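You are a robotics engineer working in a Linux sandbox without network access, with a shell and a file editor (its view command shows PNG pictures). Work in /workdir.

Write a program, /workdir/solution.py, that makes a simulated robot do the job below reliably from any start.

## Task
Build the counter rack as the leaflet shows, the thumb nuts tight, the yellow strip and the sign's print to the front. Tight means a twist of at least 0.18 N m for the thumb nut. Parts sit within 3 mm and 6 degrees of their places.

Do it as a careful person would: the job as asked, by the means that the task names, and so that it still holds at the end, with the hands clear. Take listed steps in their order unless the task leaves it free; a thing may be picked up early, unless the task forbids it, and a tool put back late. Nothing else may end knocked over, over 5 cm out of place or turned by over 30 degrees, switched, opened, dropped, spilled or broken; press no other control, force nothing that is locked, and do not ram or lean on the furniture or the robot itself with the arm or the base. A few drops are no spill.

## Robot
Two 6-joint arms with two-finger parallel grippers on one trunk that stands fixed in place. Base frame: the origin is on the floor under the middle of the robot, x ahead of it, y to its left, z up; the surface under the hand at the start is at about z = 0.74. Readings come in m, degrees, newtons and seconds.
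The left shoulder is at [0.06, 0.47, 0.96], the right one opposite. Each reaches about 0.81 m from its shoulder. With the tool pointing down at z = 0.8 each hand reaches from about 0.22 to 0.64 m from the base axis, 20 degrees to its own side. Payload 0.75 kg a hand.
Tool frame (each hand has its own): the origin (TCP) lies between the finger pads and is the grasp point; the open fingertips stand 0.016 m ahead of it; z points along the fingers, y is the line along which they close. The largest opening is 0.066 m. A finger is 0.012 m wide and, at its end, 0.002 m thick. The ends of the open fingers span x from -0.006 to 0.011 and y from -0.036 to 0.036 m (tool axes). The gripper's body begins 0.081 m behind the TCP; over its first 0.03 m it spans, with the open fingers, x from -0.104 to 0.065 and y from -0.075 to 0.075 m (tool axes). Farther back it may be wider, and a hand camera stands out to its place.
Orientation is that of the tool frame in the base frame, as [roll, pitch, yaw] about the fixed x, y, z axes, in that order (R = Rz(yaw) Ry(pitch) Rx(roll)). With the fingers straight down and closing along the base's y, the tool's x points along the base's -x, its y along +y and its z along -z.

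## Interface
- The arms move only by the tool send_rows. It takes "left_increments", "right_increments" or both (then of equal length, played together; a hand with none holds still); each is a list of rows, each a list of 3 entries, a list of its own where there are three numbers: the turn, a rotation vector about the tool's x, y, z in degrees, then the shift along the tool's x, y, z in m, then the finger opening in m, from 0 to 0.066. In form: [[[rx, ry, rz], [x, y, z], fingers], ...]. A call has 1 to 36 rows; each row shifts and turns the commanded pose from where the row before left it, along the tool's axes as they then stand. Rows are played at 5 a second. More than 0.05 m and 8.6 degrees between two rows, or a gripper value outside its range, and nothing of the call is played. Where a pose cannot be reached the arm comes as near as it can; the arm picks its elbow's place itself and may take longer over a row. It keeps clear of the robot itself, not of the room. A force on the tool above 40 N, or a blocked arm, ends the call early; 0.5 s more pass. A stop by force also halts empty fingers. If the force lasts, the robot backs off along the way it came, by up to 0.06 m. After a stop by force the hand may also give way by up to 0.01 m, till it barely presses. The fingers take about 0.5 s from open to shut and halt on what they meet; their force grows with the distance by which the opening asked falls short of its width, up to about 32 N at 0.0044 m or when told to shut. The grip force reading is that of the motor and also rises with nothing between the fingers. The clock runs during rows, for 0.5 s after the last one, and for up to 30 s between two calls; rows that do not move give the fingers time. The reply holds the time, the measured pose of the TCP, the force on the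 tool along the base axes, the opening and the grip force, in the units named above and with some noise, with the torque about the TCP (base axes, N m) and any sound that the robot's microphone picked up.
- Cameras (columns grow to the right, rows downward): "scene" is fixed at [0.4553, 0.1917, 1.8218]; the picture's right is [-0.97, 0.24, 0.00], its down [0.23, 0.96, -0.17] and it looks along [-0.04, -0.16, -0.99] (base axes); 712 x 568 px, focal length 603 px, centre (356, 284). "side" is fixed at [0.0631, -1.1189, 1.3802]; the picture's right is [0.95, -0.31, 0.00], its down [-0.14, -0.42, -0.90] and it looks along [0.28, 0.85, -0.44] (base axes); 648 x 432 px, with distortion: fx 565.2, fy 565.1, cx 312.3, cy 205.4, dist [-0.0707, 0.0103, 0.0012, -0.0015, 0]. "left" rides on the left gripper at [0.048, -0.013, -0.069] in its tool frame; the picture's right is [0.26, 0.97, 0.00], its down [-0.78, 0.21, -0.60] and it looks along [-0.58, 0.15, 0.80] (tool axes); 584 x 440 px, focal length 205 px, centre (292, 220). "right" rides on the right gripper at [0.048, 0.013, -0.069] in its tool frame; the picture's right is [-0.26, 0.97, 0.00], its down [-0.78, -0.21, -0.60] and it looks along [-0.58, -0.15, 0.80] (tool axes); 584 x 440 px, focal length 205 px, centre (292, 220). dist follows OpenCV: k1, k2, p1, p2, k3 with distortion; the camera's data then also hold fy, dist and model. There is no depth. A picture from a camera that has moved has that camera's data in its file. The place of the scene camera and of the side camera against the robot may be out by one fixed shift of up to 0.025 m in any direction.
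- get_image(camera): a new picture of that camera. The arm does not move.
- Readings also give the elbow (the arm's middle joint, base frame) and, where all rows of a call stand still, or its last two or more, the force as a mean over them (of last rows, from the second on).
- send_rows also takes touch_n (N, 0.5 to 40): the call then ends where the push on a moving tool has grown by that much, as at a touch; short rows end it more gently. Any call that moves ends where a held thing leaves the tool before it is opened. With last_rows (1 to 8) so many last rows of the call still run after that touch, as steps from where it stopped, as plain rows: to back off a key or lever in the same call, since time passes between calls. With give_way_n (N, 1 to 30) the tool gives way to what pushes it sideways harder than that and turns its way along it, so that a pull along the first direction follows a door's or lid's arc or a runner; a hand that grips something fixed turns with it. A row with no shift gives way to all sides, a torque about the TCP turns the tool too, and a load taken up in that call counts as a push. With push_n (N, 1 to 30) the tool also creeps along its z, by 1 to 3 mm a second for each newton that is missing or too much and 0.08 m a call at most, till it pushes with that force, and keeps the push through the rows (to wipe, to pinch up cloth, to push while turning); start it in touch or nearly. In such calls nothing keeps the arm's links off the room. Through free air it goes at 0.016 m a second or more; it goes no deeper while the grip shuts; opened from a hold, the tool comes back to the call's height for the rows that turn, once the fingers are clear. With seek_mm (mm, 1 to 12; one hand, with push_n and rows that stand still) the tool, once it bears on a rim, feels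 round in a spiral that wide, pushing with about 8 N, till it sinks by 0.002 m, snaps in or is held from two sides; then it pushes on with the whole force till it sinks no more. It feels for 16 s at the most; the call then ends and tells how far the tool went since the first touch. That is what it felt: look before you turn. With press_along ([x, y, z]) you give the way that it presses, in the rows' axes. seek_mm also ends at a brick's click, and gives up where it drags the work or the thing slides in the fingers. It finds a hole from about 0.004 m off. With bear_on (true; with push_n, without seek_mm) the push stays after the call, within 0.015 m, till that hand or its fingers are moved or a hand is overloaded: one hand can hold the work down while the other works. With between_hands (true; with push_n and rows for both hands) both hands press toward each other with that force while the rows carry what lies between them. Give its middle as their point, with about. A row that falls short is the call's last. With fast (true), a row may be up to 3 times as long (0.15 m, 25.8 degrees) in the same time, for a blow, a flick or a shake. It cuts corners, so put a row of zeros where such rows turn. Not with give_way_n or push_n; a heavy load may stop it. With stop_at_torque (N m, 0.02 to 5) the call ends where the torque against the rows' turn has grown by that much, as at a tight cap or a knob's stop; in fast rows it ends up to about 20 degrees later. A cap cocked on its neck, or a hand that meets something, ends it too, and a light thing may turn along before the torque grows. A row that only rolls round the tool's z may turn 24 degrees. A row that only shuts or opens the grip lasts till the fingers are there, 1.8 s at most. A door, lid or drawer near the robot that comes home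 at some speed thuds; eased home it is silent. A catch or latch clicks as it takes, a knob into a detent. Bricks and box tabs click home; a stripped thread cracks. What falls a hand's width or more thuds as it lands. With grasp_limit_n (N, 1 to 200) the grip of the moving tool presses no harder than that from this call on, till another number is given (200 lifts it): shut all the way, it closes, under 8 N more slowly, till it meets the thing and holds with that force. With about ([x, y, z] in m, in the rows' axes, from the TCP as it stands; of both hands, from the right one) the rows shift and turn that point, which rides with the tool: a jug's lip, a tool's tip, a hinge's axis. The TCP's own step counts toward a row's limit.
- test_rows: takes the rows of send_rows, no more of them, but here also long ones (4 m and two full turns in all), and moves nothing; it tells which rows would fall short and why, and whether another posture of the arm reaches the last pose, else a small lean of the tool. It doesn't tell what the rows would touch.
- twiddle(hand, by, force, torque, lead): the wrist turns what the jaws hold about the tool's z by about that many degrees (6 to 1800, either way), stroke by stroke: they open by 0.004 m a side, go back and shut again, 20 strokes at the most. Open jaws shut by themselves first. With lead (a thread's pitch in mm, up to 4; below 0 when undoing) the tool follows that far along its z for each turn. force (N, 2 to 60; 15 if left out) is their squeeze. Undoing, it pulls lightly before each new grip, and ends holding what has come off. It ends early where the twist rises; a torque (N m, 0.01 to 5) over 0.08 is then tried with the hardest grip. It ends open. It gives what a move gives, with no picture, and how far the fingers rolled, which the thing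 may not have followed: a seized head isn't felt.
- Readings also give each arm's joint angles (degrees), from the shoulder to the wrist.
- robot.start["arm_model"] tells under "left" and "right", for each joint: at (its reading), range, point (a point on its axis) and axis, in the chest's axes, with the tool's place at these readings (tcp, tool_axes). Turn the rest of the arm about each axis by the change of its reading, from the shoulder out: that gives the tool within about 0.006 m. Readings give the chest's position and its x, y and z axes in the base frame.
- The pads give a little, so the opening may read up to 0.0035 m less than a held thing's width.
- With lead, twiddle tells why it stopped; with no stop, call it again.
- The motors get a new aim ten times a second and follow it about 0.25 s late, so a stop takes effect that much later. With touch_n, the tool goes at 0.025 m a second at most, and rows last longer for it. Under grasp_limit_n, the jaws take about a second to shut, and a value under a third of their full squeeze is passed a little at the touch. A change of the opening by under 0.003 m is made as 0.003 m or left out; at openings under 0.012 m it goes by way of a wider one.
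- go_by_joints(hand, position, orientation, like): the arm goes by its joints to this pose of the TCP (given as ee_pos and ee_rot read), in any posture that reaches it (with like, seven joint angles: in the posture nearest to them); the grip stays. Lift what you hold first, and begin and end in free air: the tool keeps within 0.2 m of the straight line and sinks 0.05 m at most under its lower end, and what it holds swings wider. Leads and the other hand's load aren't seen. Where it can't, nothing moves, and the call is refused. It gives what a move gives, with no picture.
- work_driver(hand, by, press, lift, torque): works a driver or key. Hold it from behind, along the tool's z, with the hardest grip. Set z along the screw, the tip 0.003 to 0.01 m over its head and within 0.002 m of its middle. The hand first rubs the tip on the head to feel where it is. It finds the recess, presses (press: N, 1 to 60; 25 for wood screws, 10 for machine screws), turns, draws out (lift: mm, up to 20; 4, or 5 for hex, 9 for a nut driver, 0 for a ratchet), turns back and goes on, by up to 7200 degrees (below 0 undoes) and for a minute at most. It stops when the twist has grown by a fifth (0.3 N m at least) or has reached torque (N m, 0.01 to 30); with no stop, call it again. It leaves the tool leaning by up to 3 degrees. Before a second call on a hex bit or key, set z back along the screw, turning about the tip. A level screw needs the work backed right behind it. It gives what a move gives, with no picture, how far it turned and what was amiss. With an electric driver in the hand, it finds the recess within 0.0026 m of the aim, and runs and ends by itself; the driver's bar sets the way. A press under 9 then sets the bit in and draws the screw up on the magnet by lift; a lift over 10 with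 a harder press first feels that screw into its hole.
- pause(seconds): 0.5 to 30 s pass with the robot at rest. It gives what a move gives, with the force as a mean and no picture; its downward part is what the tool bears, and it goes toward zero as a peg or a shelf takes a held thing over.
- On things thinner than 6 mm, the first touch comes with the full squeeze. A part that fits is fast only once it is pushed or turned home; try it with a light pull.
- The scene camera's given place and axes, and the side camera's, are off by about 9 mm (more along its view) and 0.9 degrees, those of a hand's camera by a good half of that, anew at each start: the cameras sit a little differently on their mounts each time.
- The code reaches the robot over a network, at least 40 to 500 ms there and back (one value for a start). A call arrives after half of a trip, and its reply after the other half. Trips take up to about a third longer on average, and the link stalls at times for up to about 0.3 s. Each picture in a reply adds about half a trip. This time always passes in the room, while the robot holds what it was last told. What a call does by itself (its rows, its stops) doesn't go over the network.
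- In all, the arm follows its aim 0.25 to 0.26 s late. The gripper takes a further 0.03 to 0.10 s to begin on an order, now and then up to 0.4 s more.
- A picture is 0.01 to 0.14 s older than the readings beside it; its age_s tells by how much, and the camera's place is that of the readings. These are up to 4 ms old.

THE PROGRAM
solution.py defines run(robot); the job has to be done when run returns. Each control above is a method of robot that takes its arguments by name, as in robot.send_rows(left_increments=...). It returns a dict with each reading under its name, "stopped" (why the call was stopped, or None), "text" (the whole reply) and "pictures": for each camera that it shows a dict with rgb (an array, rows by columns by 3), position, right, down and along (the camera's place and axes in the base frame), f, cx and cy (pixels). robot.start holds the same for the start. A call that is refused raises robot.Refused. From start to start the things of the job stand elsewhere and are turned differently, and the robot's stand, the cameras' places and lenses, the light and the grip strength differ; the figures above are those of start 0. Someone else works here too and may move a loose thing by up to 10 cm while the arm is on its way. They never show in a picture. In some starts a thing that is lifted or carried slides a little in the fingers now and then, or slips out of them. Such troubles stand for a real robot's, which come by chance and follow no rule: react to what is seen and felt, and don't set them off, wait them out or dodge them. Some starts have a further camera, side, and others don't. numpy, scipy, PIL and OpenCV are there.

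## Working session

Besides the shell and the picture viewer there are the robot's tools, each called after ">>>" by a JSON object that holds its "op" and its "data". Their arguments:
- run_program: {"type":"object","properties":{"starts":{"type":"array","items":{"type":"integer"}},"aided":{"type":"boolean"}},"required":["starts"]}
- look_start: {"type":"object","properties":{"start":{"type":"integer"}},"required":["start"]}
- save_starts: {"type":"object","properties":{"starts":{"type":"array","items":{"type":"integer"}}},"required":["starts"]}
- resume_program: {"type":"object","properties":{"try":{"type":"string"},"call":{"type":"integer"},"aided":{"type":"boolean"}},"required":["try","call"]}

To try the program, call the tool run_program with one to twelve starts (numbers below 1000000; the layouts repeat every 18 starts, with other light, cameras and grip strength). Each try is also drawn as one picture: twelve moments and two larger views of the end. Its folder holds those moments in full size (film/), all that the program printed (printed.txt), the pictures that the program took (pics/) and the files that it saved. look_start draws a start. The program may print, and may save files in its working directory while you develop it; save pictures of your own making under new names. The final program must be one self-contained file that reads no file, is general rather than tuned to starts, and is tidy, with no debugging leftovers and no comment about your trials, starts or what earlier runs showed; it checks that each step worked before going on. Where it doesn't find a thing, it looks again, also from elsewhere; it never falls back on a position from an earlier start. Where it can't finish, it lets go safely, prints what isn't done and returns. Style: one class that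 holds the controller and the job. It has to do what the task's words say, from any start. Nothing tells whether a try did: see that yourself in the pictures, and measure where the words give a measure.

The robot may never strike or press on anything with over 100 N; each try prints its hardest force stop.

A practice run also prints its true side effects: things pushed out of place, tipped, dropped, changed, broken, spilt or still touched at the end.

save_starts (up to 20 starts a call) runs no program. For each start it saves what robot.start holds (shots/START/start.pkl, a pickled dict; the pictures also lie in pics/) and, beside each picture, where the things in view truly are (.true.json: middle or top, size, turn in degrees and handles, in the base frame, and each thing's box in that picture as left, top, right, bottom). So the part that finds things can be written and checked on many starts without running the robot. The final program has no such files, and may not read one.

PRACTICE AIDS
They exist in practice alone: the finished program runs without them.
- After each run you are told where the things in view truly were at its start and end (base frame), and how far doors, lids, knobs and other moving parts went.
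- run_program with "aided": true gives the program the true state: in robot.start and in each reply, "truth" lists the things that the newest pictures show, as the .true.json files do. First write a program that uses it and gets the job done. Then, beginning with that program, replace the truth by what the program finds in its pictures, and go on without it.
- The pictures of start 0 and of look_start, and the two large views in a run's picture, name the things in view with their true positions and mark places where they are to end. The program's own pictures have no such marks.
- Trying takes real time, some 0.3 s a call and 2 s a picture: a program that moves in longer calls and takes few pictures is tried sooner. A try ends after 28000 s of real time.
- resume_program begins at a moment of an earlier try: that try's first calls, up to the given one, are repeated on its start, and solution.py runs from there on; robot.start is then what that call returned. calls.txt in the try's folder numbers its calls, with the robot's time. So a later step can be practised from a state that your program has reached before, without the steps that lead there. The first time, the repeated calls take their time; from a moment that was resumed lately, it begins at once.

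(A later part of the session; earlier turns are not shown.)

```bash
cd /workdir; ls -la . dev runs tmp | head -150
```

```text
.:
total 48
drwxr-xr-x  8 agent agent 4096 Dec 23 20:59 .
drwxr-xr-x 22 root  root  4096 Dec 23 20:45 ..
drwxr-xr-x  2 agent agent 4096 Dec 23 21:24 dev
drwxr-xr-x  2 agent agent 4096 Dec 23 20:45 pics
drwxr-xr-x 10 agent agent 4096 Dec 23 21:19 runs
drwxr-xr-x 38 agent agent 4096 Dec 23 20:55 shots
-rw-r--r--  1 agent agent 6018 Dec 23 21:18 solution.py
drwxr-xr-x  3 agent agent 4096 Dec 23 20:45 start0
drwxr-xr-x  2 agent agent 4096 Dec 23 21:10 tmp
-rw-r--r--  1 agent agent  771 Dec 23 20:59 tools_m.py
-rw-r--r--  1 agent agent  432 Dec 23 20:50 tools_v.py

dev:
total 72
drwxr-xr-x 2 agent agent 4096 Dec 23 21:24 .
drwxr-xr-x 8 agent agent 4096 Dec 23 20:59 ..
-rw-r--r-- 1 agent agent  496 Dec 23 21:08 a1.py
-rw-r--r-- 1 agent agent 1251 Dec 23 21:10 a2.py
-rw-r--r-- 1 agent agent 1259 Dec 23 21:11 a3.py
-rw-r--r-- 1 agent agent 1121 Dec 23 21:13 a4.py
-rw-r--r-- 1 agent agent  735 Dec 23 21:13 a5.py
-rw-r--r-- 1 agent agent  671 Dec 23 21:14 a6.py
-rw-r--r-- 1 agent agent 1850 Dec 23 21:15 a7.py
-rw-r--r-- 1 agent agent  484 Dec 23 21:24 a8.py
-rw-r--r-- 1 agent agent 1027 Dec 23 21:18 ck.py
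-rw-r--r-- 1 agent agent 1028 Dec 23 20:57 e1.py
-rw-r--r-- 1 agent agent 2098 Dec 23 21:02 e2.py
-rw-r--r-- 1 agent agent 2765 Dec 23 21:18 e3.py
-rw-r--r-- 1 agent agent 7071 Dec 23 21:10 ef.py
-rw-r--r-- 1 agent agent 1637 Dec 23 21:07 kin.py
-rw-r--r-- 1 agent agent 2226 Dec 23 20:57 xlib.py

runs:
total 40
drwxr-xr-x 10 agent agent 4096 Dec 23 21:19 .
drwxr-xr-x  8 agent agent 4096 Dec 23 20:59 ..
drwxr-xr-x  3 agent agent 4096 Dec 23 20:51 002_start2
drwxr-xr-x  4 agent agent 4096 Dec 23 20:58 004_start0
drwxr-xr-x  4 agent agent 4096 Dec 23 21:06 005_start0
drwxr-xr-x  4 agent agent 4096 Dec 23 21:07 005_start18
drwxr-xr-x  4 agent agent 4096 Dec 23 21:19 006_start1
drwxr-xr-x  4 agent agent 4096 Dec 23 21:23 006_start14
drwxr-xr-x  4 agent agent 4096 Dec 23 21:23 006_start4
drwxr-xr-x  4 agent agent 4096 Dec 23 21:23 006_start7

tmp:
total 12980
drwxr-xr-x 2 agent agent    4096 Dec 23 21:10 .
drwxr-xr-x 8 agent agent    4096 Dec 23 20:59 ..
-rw-r--r-- 1 agent agent 3655379 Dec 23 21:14 a.png
-rw-r--r-- 1 agent agent  919474 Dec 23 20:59 b.png
-rw-r--r-- 1 agent agent   94565 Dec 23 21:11 cal.pkl
-rw-r--r-- 1 agent agent 2959234 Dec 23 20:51 m0.png
-rw-r--r-- 1 agent agent 2936392 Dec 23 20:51 m1.png
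-rw-r--r-- 1 agent agent 2704295 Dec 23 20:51 m2.png
```

```bash
cd /workdir; cat dev/xlib.py dev/ck.py dev/kin.py; cat dev/ef.py
```

```text
import time, pickle, os
import numpy as np, cv2
from scipy.spatial.transform import Rotation as Rot
np.set_printoptions(precision=4, suppress=True, linewidth=160)
DOWN=np.diag([-1.,1.,-1.])
def Rz(a): return Rot.from_euler('z',a,degrees=True).as_matrix()
def Ry(a): return Rot.from_euler('y',a,degrees=True).as_matrix()
def Rx(a): return Rot.from_euler('x',a,degrees=True).as_matrix()
class X:
    def __init__(s,robot):
        s.r=robot; s.last=robot.start; s.log=[]
        s.cmd={h:s.pose(h) for h in('left','right')}
        s.grip={h:robot.start[h+'_opening'] for h in('left','right')}
        s.n=0
    def pose(s,h):
        return np.array(s.last[h+'_ee_pos']),Rot.from_euler('xyz',s.last[h+'_ee_rot'],degrees=True).as_matrix()
    def rows(s,h,p,R,g=None,step=0.03,dstep=8,tail=0):
        p0,R0=s.cmd[h]
        g=s.grip[h] if g is None else g
        rv=Rot.from_matrix(R0.T@R).as_rotvec(degrees=True)
        n=int(max(1,np.ceil(np.linalg.norm(p-p0)/step),np.ceil(np.linalg.norm(rv)/dstep)))
        out=[];Rk=R0
        for k in range(n):
            out.append([list(rv/n),list(Rk.T@(p-p0)/n),g])
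            Rk=Rk@Rot.from_rotvec(rv/n,degrees=True).as_matrix()
        out+=[[[0,0,0],[0,0,0],g]]*tail
        s.cmd[h]=(np.array(p,float),R); s.grip[h]=g
        return out
    def go(s,h,p,R,g=None,step=0.03,dstep=8,tail=0,quiet=False,**kw):
        rows=s.rows(h,np.array(p,float),R,g,step,dstep,tail)
        for i in range(0,len(rows),36):
            t=time.time()
            s.last=s.r.send_rows(**{h+'_increments':rows[i:i+36]},**kw)
        pm,Rm=s.pose(h)
        if not quiet:
            print('go',h,np.array(p),'err mm',(pm-p)*1e3,'deg',Rot.from_matrix(Rm@R.T).as_rotvec(degrees=True),'F',s.last[h+'_wrist_force'],'open',s.last[h+'_opening'],s.last[h+'_gripper_force'],'stop',s.last['stopped'],'t',s.last['t'])
        return s.last
    def pic(s,cam,tag=''):
        r=s.r.get_image(camera=cam)
        p=r['pictures'][cam]
        rec=dict(cam=cam,tag=tag,pic=p,read={k:v for k,v in s.last.items() if k not in('pictures','text')},img={k:v for k,v in r.items() if k not in('pictures',)})
        s.log.append(rec)
        return p
    def save(s):
        pickle.dump(s.log,open('log.pkl','wb'))
def _rx(a):
    c,s=np.cos(a),np.sin(a); return np.array([[1,0,0],[0,c,-s],[0,s,c]])
def _ry(a):
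    c,s=np.cos(a),np.sin(a); return np.array([[c,0,s],[0,1,0],[-s,0,c]])
def _rz(a):
    c,s=np.cos(a),np.sin(a); return np.array([[c,-s,0],[s,c,0],[0,0,1]])
SH={'left':np.array([.06,.47,.96]),'right':np.array([.06,-.47,.96])}
SG={'left':np.array([-1,1,1,-1,1,-1]),'right':np.ones(6)}
LU=np.hypot(.06,.3); AU=np.arctan2(.06,.3); LF=.3; LT=.1997
def fk(h,q):
    A=_rz(q[0]); e=SH[h]+A@_ry(q[1])@[.06,0,.3]; F=A@_ry(q[1]+q[2]-np.pi/2); w=e+F[:,0]*LF
    R=F@_rx(q[3])@_ry(q[4])@_rx(q[5])@_ry(np.pi/2)
    return w+R[:,2]*LT,R
def ik(h,p,R):
    w=np.array(p)-R[:,2]*LT-SH[h]; d=np.linalg.norm(w); a0=np.arctan2(w[1],w[0])
    g=np.arccos(np.clip((d*d-LU*LU-LF*LF)/(2*LU*LF),-1,1))
    a1=np.arctan2(np.hypot(*w[:2]),w[2])-np.arctan2(LF*np.sin(g),LU+LF*np.cos(g))-AU; a2=g+AU
    W=(_rz(a0)@_ry(a1+a2-np.pi/2)).T@R@_ry(-np.pi/2)
    return np.array([a0,a1,a2,np.arctan2(W[1,0],-W[2,0]),np.arccos(W[0,0]),np.arctan2(W[0,1],W[0,2])])
import numpy as np
from scipy.spatial.transform import Rotation as Rot
np.set_printoptions(precision=4, suppress=True, linewidth=170)
def rx(a):
    c,s=np.cos(a),np.sin(a); return np.array([[1,0,0],[0,c,-s],[0,s,c]])
def ry(a):
    c,s=np.cos(a),np.sin(a); return np.array([[c,0,s],[0,1,0],[-s,0,c]])
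def rz(a):
    c,s=np.cos(a),np.sin(a); return np.array([[c,-s,0],[s,c,0],[0,0,1]])
class Chain:
    def __init__(s,m,chest=(0,0,0.96)):
        idx=[0,1,3,4,5,6]
        s.at=np.radians(np.array(m['at'])[idx]); s.pt=np.array(m['point'])[idx]+chest
        s.ax=np.array(m['axis'])[idx]; s.ax/=np.linalg.norm(s.ax,axis=1)[:,None]
        s.p=np.array(m['tcp'])+chest; s.R=Rot.from_matrix(np.array(m['tool_axes']).T).as_matrix()
    def fk(s,q,jac=False):
        R=np.eye(3); t=np.zeros(3); A=[];P=[]
        for i in range(6):
            A.append(R@s.ax[i]); P.append(R@s.pt[i]+t)
            Ri=Rot.from_rotvec(s.ax[i]*(q[i]-s.at[i])).as_matrix()
            t=t+R@(s.pt[i]-Ri@s.pt[i]); R=R@Ri
        p=R@s.p+t; Rt=R@s.R
        if not jac: return p,Rt
        A=np.array(A);P=np.array(P)
        return p,Rt,np.vstack([np.cross(A,p-P).T,A.T]),A,P
    def ik(s,p,R,q):
        q=np.array(q,float)
        for k in range(30):
            a,B,J,_,_=s.fk(q,True)
            e=np.r_[p-a,Rot.from_matrix(R@B.T).as_rotvec()]
            if np.abs(e).max()<1e-7: break
            q+=np.linalg.solve(J.T@J+1e-7*np.eye(6),J.T@e)
        return q
def q_of(r,h): return np.radians(np.array(r[h+'_joint angles'])[[0,1,3,4,5,6]])
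def pose_of(r,h): return np.array(r[h+'_ee_pos']),Rot.from_euler('xyz',r[h+'_ee_rot'],degrees=True).as_matrix()
import numpy as np, cv2, pickle
from scipy.spatial.transform import Rotation as Rot
from scipy.optimize import least_squares
from kin import *
def T(R=None,p=(0,0,0)):
    M=np.eye(4); M[:3,3]=p
    if R is not None: M[:3,:3]=R
    return M
def inv(M): return T(M[:3,:3].T,-M[:3,:3].T@M[:3,3])
def ex(v): return T(Rot.from_rotvec(v[3:]).as_matrix(),v[:3])
def lg(M): return np.r_[M[:3,3],Rot.from_matrix(M[:3,:3]).as_rotvec()]
def ap(M,P): return np.asarray(P)@M[:3,:3].T+M[:3,3]
LUM=np.array([1,1,1])/3.; BLUE=np.array([-1,0,1.]); RED=np.array([1,-1,0.]); YEL=np.array([0,1,-1.]); ANY=np.zeros(3)
class View:
    def __init__(s,pic):
        s.rgb=pic['rgb']; s.f=pic['f']; s.c=np.array([pic['cx']-.5,pic['cy']-.5])
        s.T=T(Rot.from_matrix(np.array([pic['right'],pic['down'],pic['along']]).T).as_matrix(),pic['position'])
        s.img=np.log(cv2.GaussianBlur(s.rgb.astype(np.float32),(0,0),0.6)+40)
        s.free=np.ones(s.rgb.shape[:2],bool); s._g={}
    def px(s,Pc): return s.f*Pc[...,:2]/np.maximum(Pc[...,2:],1e-3)+s.c
    def ray(s,uv):
        uv=np.asarray(uv,float); return np.concatenate([(uv-s.c)/s.f,np.ones(uv.shape[:-1]+(1,))],-1)
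    def grad(s,sg):
        if sg not in s._g:
            b=cv2.GaussianBlur(s.img,(0,0),sg)
            g=np.stack([cv2.Sobel(b,-1,1,0),cv2.Sobel(b,-1,0,1)],2)*(sg*2.5/8)
            g[~s.free]=0; g[[0,-1]]=0; g[:,[0,-1]]=0
            s._g[sg]=g
        return s._g[sg]
# sample: P(3) T(3) inward direction(3) feature that is higher inward(3)
def seg(a,b,n=None,inw=(0,0,0),ft=ANY,trim=0.03):
    a=np.array(a,float);b=np.array(b,float); L=np.linalg.norm(b-a)
    n=n or max(3,int(L/0.004)); t=np.linspace(trim,1-trim,n)[:,None]
    return np.hstack([a+t*(b-a),np.tile(np.r_[(b-a)/L,inw,ft],(n,1))])
def circ(c,r,n=24,ft=ANY,a0=0,a1=2*np.pi):
    a=a0+(np.arange(n)+.5)/n*(a1-a0); z=0*a
    return np.c_[c[0]+r*np.cos(a),c[1]+r*np.sin(a),c[2]+z,-np.sin(a),np.cos(a),z,-np.cos(a),-np.sin(a),z,np.tile(ft,(n,1))]
def rect(x0,x1,y0,y1,z,n=None,ft=ANY,up=0):
    C=[(x0,y0,z),(x1,y0,z),(x1,y1,z),(x0,y1,z)]; I=[(0,1,0),(-1,0,0),(0,-1,0),(1,0,0)]
    return [seg(C[i],C[(i+1)%4],n,(0,0,up) if up else I[i],ft) for i in range(4)]
def frame2d(v,M,S):
    P=ap(M,S[:,:3]); uv=v.px(P); t=v.px(P+1e-4*S[:,3:6]@M[:3,:3].T)-uv
    t/=np.linalg.norm(t,axis=1)[:,None]+1e-12; n=np.c_[t[:,1],-t[:,0]]
    i=v.px(P+1e-4*S[:,6:9]@M[:3,:3].T)-uv
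    n*=np.where((i*n).sum(1)<0,-1,1)[:,None]
    return P,uv,t,n
def resp(g,ft):
    return np.where(ft.any(-1),(g*ft).sum(-1),np.linalg.norm(g,axis=-1)/np.sqrt(3))
def search(v,M,S,w,thr=0.02):
    P,uv,t,n=frame2d(v,M,S)
    d=np.arange(-np.ceil(w)-1,np.ceil(w)+1.01,0.5)
    prof=0
    for k in(-1,0,1):
        G=(uv[:,None]+d[None,:,None]*n[:,None]+k*t[:,None]).astype(np.float32)
        prof=prof+cv2.remap(v.img,G[...,0],G[...,1],cv2.INTER_LINEAR,borderMode=cv2.BORDER_REPLICATE)/3
    g=resp(prof[:,2:]-prof[:,:-2],S[:,None,9:12]); dd=d[1:-1]
    pk=(g[:,1:-1]>=g[:,:-2])&(g[:,1:-1]>g[:,2:])
    sc=g[:,1:-1]*pk*np.exp(-0.5*(dd[1:-1]/w)**2*1.5)
    i=sc.argmax(1)+1; r=np.arange(len(S))
    a,b,c=g[r,i-1],g[r,i],g[r,i+1]
    off=dd[i]+np.clip(0.25*(a-c)/np.minimum(a-2*b+c,-1e-9),-.5,.5)
    H,W=v.free.shape
    q=uv+off[:,None]*n
    ok=(sc.max(1)>0)&(b>thr)&(P[:,2]>0.02)&(q[:,0]>2)&(q[:,0]<W-3)&(q[:,1]>2)&(q[:,1]<H-3)
    ok[ok]&=v.free[q[ok,1].round().astype(int),q[ok,0].round().astype(int)]
    return q,n,ok,b
def coarse(v,M,S,sig,scales=(4,3,2,1.5,1.5,1),K=1500,seed=0):
    """random search over the camera's place"""
    rng=np.random.default_rng(seed); mu=np.zeros(6); C=np.diag(np.array(sig)**2); H,W=v.free.shape
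    P,uv,t,n=frame2d(v,M,S); keep=(P[:,2]>0.02)&(np.abs(uv-v.c)<v.c+15).all(1)
    S=S[keep]; P=P[keep]; n=n[keep]; best=mu
    for sg in scales:
        D=rng.multivariate_normal(mu,C,K); D[0]=best
        Q=np.einsum('kij,nj->kni',Rot.from_rotvec(D[:,3:]).as_matrix(),P)+D[:,None,:3]
        u=v.px(Q).round().astype(int)
        g=v.grad(sg)[np.clip(u[...,1],0,H-1),np.clip(u[...,0],0,W-1)]
        r=resp(np.einsum('knac,na->knc',g,n),S[None,:,9:12])
        sc=np.tanh(r/0.2).sum(1)-0.5*((D/sig)**2).sum(1)*0.5
        o=np.argsort(-sc)[:K//40]; best=D[o[0]]; mu=D[o].mean(0); C=np.cov(D[o].T)*1.5+np.diag(np.array(sig)**2)*1e-3
    return ex(best)@M
def draw(v,items,sc=2,box=None):
    im=cv2.resize(v.rgb[...,::-1],None,fx=sc,fy=sc,interpolation=cv2.INTER_CUBIC)
    for M,S,col in items:
        P=ap(M,S[:,:3])
        for u,z in zip(v.px(P),P[:,2]):
            if z>0.01 and np.abs(u).max()<2000: cv2.circle(im,tuple((((u+.5)*sc-.5)*16).round().astype(int)),12,col,-1,cv2.LINE_AA,4)
    if box: im=im[box[1]*sc:box[3]*sc,box[0]*sc:box[2]*sc]
    return im
def finger_mask(views):
    st=np.array([cv2.GaussianBlur(v.rgb,(0,0),1).max(2) for v in views])
    m=(np.percentile(st,70,axis=0)<62).astype(np.uint8)
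    return cv2.dilate(m,np.ones((7,7)))==0
def bundle(views,poses,model,shape,free,widths=(6,4,3,2,2,1.5),prior=(0.01,0.06),verbose=True,fixpose=False):
    """poses: object->camera.  model(shape,eye)->(S,vis)"""
    shape=dict(shape); poses=[p.copy() for p in poses]; P0=[p.copy() for p in poses]
    for w in widths:
        nf=len(free); H=np.zeros((nf+6*len(views),)*2); g=np.zeros(len(H)); stats=[]
        for k,(v,M) in enumerate(zip(views,poses)):
            eye=inv(M)[:3,3]; S,vis=model(shape,eye)
            q,n,ok,st=search(v,M,S,w); ok&=vis
            res=lambda M_,S_:((v.px(ap(M_,S_[ok,:3]))-q[ok])*n[ok]).sum(1)
            r=res(M,S); J=[]
            for f in free:
                s2=dict(shape); s2[f]+=1e-5; J.append((res(M,model(s2,eye)[0])-r)/1e-5)
            for i in range(6):
                d=np.zeros(6); d[i]=1e-6; J.append((res(ex(d)@M,S)-r)/1e-6)
            J=np.array(J).T; sg=max(0.3,w/5); W=1/(1+(r/sg)**2)**2/sg**2
            ix=np.r_[np.arange(nf),nf+6*k+np.arange(6)].astype(int)
            H[np.ix_(ix,ix)]+=J.T@(J*W[:,None]); g[ix]+=J.T@(W*r)
            pw=1/np.array([prior[0]]*3+[prior[1]]*3)**2; e=lg(M@inv(P0[k]))
            H[ix[nf:],ix[nf:]]+=pw; g[ix[nf:]]+=pw*e
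            stats.append((int(ok.sum()),int((np.abs(r)<0.7).sum())))
        H[np.arange(nf),np.arange(nf)]+=1/0.003**2
        d=-np.linalg.solve(H,g)
        for i,f in enumerate(free): shape[f]+=d[i]
        poses=[ex(d[nf+6*k:nf+6*k+6])@M for k,M in enumerate(poses)]
    if verbose: print({k:round(float(x)*1e3,2) for k,x in shape.items()})
    return poses,shape,stats
def base_model(s,eye):
    S=[];V=[]
    X,Y=s['X'],s['Y']
    top=rect(-X,X,-Y,Y,s['z0'],40,BLUE); bot=rect(-X,X,-Y,Y,0,40,BLUE,1)
    side=[eye[1]<-Y,eye[0]>X,eye[1]>Y,eye[0]<-X]
    for i in range(4):
        S+=[top[i],bot[i]]; V+=[np.full(40,True),np.full(40,False)]
    for sx in(1,-1):
        for sy in(1,-1):
            for r in('r1','r2'): S.append(circ((sx*s['a'],sy*s['b'],s['z1']),s[r],32,-LUM if r=='r1' else LUM)); V.append(np.ones(32,bool))
        for r in('r3','r4'): S.append(circ((sx*s['c'],-s['d'],s['z2']),s[r],16,-LUM if r=='r3' else LUM)); V.append(np.ones(16,bool))
    return np.vstack(S),np.concatenate(V)
```

View /workdir/start0/pics/000_scene.png

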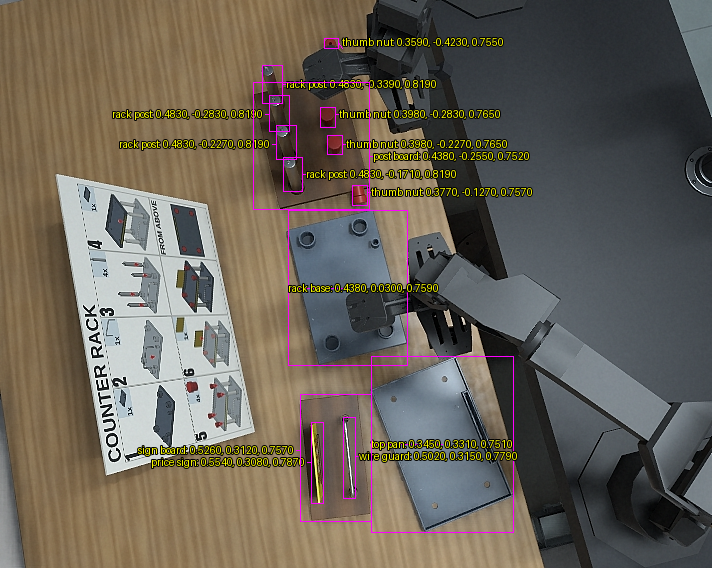

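```bash
cd /workdir; cat dev/e3.py dev/a7.py dev/a8.py dev/a3.py; ls runs/004_start0/pics; cat tools_m.py tools_v.py
```

```text
def eul(R): return list(Rot.from_matrix(R).as_euler('xyz',degrees=True))
def tilt_to(h,p,ang,yaw=0):
    d=np.array(p[:2])-SH[h][:2]; d/=np.linalg.norm(d)
    return Rot.from_rotvec(np.array([d[1],-d[0],0])*ang,degrees=True).as_matrix()@Rz(yaw)@DOWN
def auto(h,p,yaw,extra=0):
    for a in range(0,70):
        R=tilt_to(h,p,a+extra,yaw)
        if np.linalg.norm(np.array(p)-R[:,2]*LT-SH[h])<0.575: return R
def run(robot):
    x=X(robot); mv=[]
    tr={}
    for t in robot.start['truth']: tr.setdefault(t['name'],[]).append(t)
    def rec(h,tag):
        mv.append(dict(h=h,tag=tag,cmd=x.cmd[h],read={k:v for k,v in x.last.items() if k not in('pictures','text','truth')}))
    def gbj(h,p,R):
        x.last=robot.go_by_joints(hand=h,position=list(p),orientation=eul(R)); x.cmd[h]=(np.array(p,float),R); rec(h,'gbj')
    gbj('right',[0.3,-0.7,1.05],DOWN); gbj('left',[0.3,0.7,1.05],DOWN); x.pic('scene','survey')
    rng=np.random.default_rng(2)
    for h in('left','right'):
        sg=1 if h=='left' else -1
        for r,z,tl in((0.3,0.97,0),(0.42,0.97,0),(0.52,0.97,0),(0.6,0.99,25),(0.68,0.98,50),(0.45,1.1,0)):
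            p=SH[h]*[1,1,0]+[r*np.cos(1.0),-sg*r*np.sin(1.0),z]; R=tilt_to(h,p,tl,-sg*57.3)
            x.go(h,p,R,quiet=True); q=ik(h,p,R)
            for d in(1,-1,1):
                x.go(h,*fk(h,q+d*np.radians([1.5,2.5,2,2,2,2])),step=0.012,quiet=True); rec(h,'dir%d'%d)
                x.last=robot.pause(seconds=1.5); rec(h,'creep%d'%d)
        def look(c,dx,dy,z,yaw,tag,extra=0,g=None):
            p=np.array([c[0]+dx,c[1]+dy,z]); x.go(h,p,auto(h,p,yaw,extra),g=g,tail=5,quiet=True); rec(h,'view'); x.pic(h,tag)
        b=tr['rack base'][0]['centre']
        for dx,dy,z,yaw in((0,0.03,1.0,-60),(0,0.03,.98,0),(-.03,0.03,.98,60),(0,0.03,.94,110),(-0.03,0.04,.95,-110)):
            look(b,dx,sg*dy,z,sg*yaw-sg*30,'base')
        if h=='left':
            c=tr['top pan'][0]['centre']
            for dx,dy,z,yaw in((0.02,0,0.98,0),(0.02,0,.92,0),(0,0,.92,70),(0,0,.92,-70),(0,0,0.92,-140),(0.0,0,0.86,-170)):
                look(c,dx,dy,z,yaw,'pan')
            c=tr['wire guard'][0]['centre']
            for dx,dy,z,yaw in((0,0,.92,-90),(-0.03,0,.9,0),(0,0,.88,0),(0.02,0,.9,70),(0,0,.88,-80),(0.04,0,0.9,-170)):
                look(c,dx,dy,z,yaw,'sign')
        else:
            c=np.mean([t['centre'] for t in tr['rack post']],0)
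            for dx,dy,z,yaw in((-0.03,0,1.02,0),(-0.05,0,.96,0),(0,0,.98,70),(0,0,.98,-70),(-0.04,0,.96,130),(-0.08,0.03,.93,0)):
                look(c,dx,dy,z,yaw,'posts')
            for g in(.045,.03,.02,.01,0): look(c,-0.08,0.0,.97,0,'fingers',g=g)
        x.go(h,[0.3,sg*0.7,1.08],DOWN,g=0.066)
    x.save(); pickle.dump((mv,robot.start['arm_model'],robot.start['truth']),open('mv.pkl','wb'))
from ef import *
L=pickle.load(open('../runs/004_start0/log.pkl','rb'))
def nominal(v,read,h):
    p,R=pose_of(read,h); return inv(T(R,p))@v.T
vs=[View(L[i]['pic']) for i in range(7,13)]; ops=[L[i]['read']['left_opening'] for i in range(7,13)]
M0=nominal(vs[0],L[7]['read'],'left'); print(M0)
M=M0@ex(np.r_[-0.001,0.0048,0.0064,np.radians([.14,-.13,-.02])])
print('true mount',M[:3,3])
def tri(obs,sg):
    A=[];b=[]
    for k,(u,w) in obs:
        d=M[:3,:3]@vs[k].ray([u,w]); d/=np.linalg.norm(d); o=M[:3,3]-np.array([0,sg*ops[k]/2,0])
        Pj=np.eye(3)-np.outer(d,d); A.append(Pj); b.append(Pj@o)
    return np.linalg.lstsq(np.vstack(A),np.concatenate(b),rcond=None)[0]*1e3
def P(k,x,y): return k,((x-876*(k%2))/1.5,(y-510*(k//2))/1.5+100)
print('L tipA',tri([P(0,329,68),P(1,1235,78),P(2,395,596),P(3,1289,601),P(4,432,1115)],-1))
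print('L tipB',tri([P(0,329,103),P(1,1234,110),P(2,392,627),P(3,1286,632)],-1))
print('R tipA',tri([P(0,557,128),P(1,1408,123),P(2,500,624),P(3,1361,620),P(4,468,1125)],1))
print('R tipB',tri([P(0,544,156),P(1,1396,151),P(2,490,653),P(3,1350,648)],1))
print('L holebottom',tri([P(0,97,437),P(1,1043,443),P(2,249,958),P(3,1165,960)],-1))
print('R holebottom',tri([P(0,659,479),P(1,1490,476),P(2,557,981),P(3,1402,979),P(4,496,1486),P(5,1333,1484)],1))
print('R holetop',tri([P(0,574,181),P(1,1422,176),P(2,510,677),P(3,1367,672)],1))
print('R notch',tri([P(0,731,316),P(1,1558,308),P(2,618,807),P(3,1462,802),P(4,552,1306)],1))
print('R sil meets knuckle',tri([P(1,1690,250),P(2,735,745),P(3,1556,737),P(4,625,1232),P(5,1447,1222)],1))
print('R bottom',tri([P(0,650,508),P(1,1480,507),P(2,552,1014),P(3,1398,1012),P(4,492,1521),P(5,1331,1519)],1))
print('R knuckle apex',tri([P(2,835,870),P(3,1656,858),P(4,721,1355),P(5,1519,1335)],1))
print('L knuckle apex',tri([P(2,135,815),P(3,1112,865),P(5,1345,1200)],-1))
from ef import *
exec(open('ck.py').read())
mv,am,tr=pickle.load(open('../runs/006_start4/mv.pkl','rb'))
for m in mv:
    h=m['h']; r=m['read']; p,R=pose_of(r,h)
    if m['tag'].startswith('creep'): continue
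    print(h[0],m['tag'],m['cmd'][0].round(3),((p-m['cmd'][0])*1e3).round(0),np.degrees(ik(h,*m['cmd'])).round(0),np.degrees(q_of(r,h)*SG[h]).round(0),r['stopped'],[ (k,r[k]) for k in r if not k.startswith(('left_','right_','chest','t','stopped')) and 'allow' not in k] or '')
from ef import *
recs,Ct,Cr,st=pickle.load(open('../tmp/cal.pkl','rb'))
for run in('005_start0','005_start18'):
  mv,am=pickle.load(open(f'../runs/{run}/mv.pkl','rb'))
  for h in('left','right'):
    ch=Chain(am[h]); I=[i for i,r in enumerate(recs) if r[0]==run and r[1]==h]
    Q=[];MT=[]
    for i in I:
        p,R=pose_of(recs[i][2],h); Q.append(ch.ik(p,R,q_of(recs[i][2],h))); MT.append(lg(inv(T(R,p))@Cr[i]))
    MT=np.array(MT); print(run,h,'mount',MT.mean(0),MT.std(0)*1e3)
    M=ex(MT.mean(0))
    def res(x,pr=True):
        out=[]
        for i,q in zip(I,Q):
            p,R=ch.fk(q+x[:6]); C=T(R,p)@M@ex(x[6:12])
            out.append(np.r_[(C[:3,3]-Ct[i][:3,3])/0.0005,Rot.from_matrix(C[:3,:3]@Ct[i][:3,:3].T).as_rotvec()/0.003])
        return np.r_[np.ravel(out),x[:6]/0.05,x[6:9]/0.005,x[9:12]/0.01]
    s=least_squares(res,np.zeros(12),loss='soft_l1',x_scale=0.01); r=res(s.x)[:-12].reshape(-1,6)
    print('  dq deg',np.degrees(s.x[:6]).round(2),'cam mm',(s.x[6:9]*1e3).round(1),'deg',np.degrees(s.x[9:]).round(2))
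    print('  rms mm',(r[:,:3].std(0)*.5).round(2),'deg',np.degrees(r[:,3:].std(0)*.003).round(2))
    p,R=ch.fk(Q[0]); p2,R2=ch.fk(Q[0]+s.x[:6]); print('  tcp err',(p2-p)*1e3,Rot.from_matrix(R2@R.T).as_rotvec(degrees=True))
000_left.json
000_left.png
000_right.json
000_right.png
000_scene.json
000_scene.png
000_side.json
000_side.png
002_scene.json
002_scene.png
004_left.json
004_left.png
006_left.json
006_left.png
008_left.json
008_left.png
011_left.json
011_left.png
013_left.json
013_left.png
015_left.json
015_left.png
017_left.json
017_left.png
020_left.json
020_left.png
022_left.json
022_left.png
024_left.json
024_left.png
026_left.json
026_left.png
029_left.json
029_left.png
031_left.json
031_left.png
033_scene.json
033_scene.png
034_side.json
034_side.png
036_right.json
036_right.png
038_right.json
038_right.png
040_right.json
040_right.png
043_right.json
043_right.png
045_right.json
045_right.png
047_right.json
047_right.png
050_right.json
050_right.png
052_right.json
052_right.png
import cv2, numpy as np, sys
# montage: out cols scale files...
out=sys.argv[1]; cols=int(sys.argv[2]); sc=float(sys.argv[3]); ims=[]
for f in sys.argv[4:]:
    box=None
    if '@' in f: f,b=f.split('@'); box=[int(x) for x in b.split(',')]
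    im=cv2.imread(f)
    if box: im=im[box[1]:box[3],box[0]:box[2]]
    im=cv2.resize(im,None,fx=sc,fy=sc,interpolation=cv2.INTER_CUBIC if sc>1 else cv2.INTER_AREA)
    cv2.putText(im,f.split('/')[-1][:-4],(4,14),0,0.5,(0,255,255),1)
    ims.append(im)
h=max(i.shape[0] for i in ims); w=max(i.shape[1] for i in ims)
ims=[cv2.copyMakeBorder(i,0,h-i.shape[0],0,w-i.shape[1],0) for i in ims]
while len(ims)%cols: ims.append(np.zeros_like(ims[0]))
cv2.imwrite(out,np.vstack([np.hstack(ims[i:i+cols]) for i in range(0,len(ims),cols)]))
import cv2, numpy as np, sys
def crop(path, box, scale, out, rot=0):
    im=cv2.imread(path)
    x0,y0,x1,y1=box
    c=im[max(y0,0):y1,max(x0,0):x1]
    c=cv2.resize(c,None,fx=scale,fy=scale,interpolation=cv2.INTER_CUBIC)
    if rot: c=np.ascontiguousarray(np.rot90(c,rot))
    cv2.imwrite(out,c)
if __name__=='__main__':
    a=sys.argv
    crop(a[1],[int(x) for x in a[2].split(',')],float(a[3]),a[4],int(a[5]) if len(a)>5 else 0)
```

```bash
cd /workdir; P=runs/004_start0/pics; python3 tools_m.py tmp/a.png 3 1.1 $P/004_left.png $P/006_left.png $P/008_left.png $P/011_left.png $P/013_left.png $P/015_left.png $P/017_left.png $P/036_right.png $P/038_right.png $P/040_right.png $P/043_right.png $P/045_right.png;  python3 tools_v.py start0/pics/000_scene.png 50,165,260,480 5 tmp/b.png 3
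```

```text
(no output)
```

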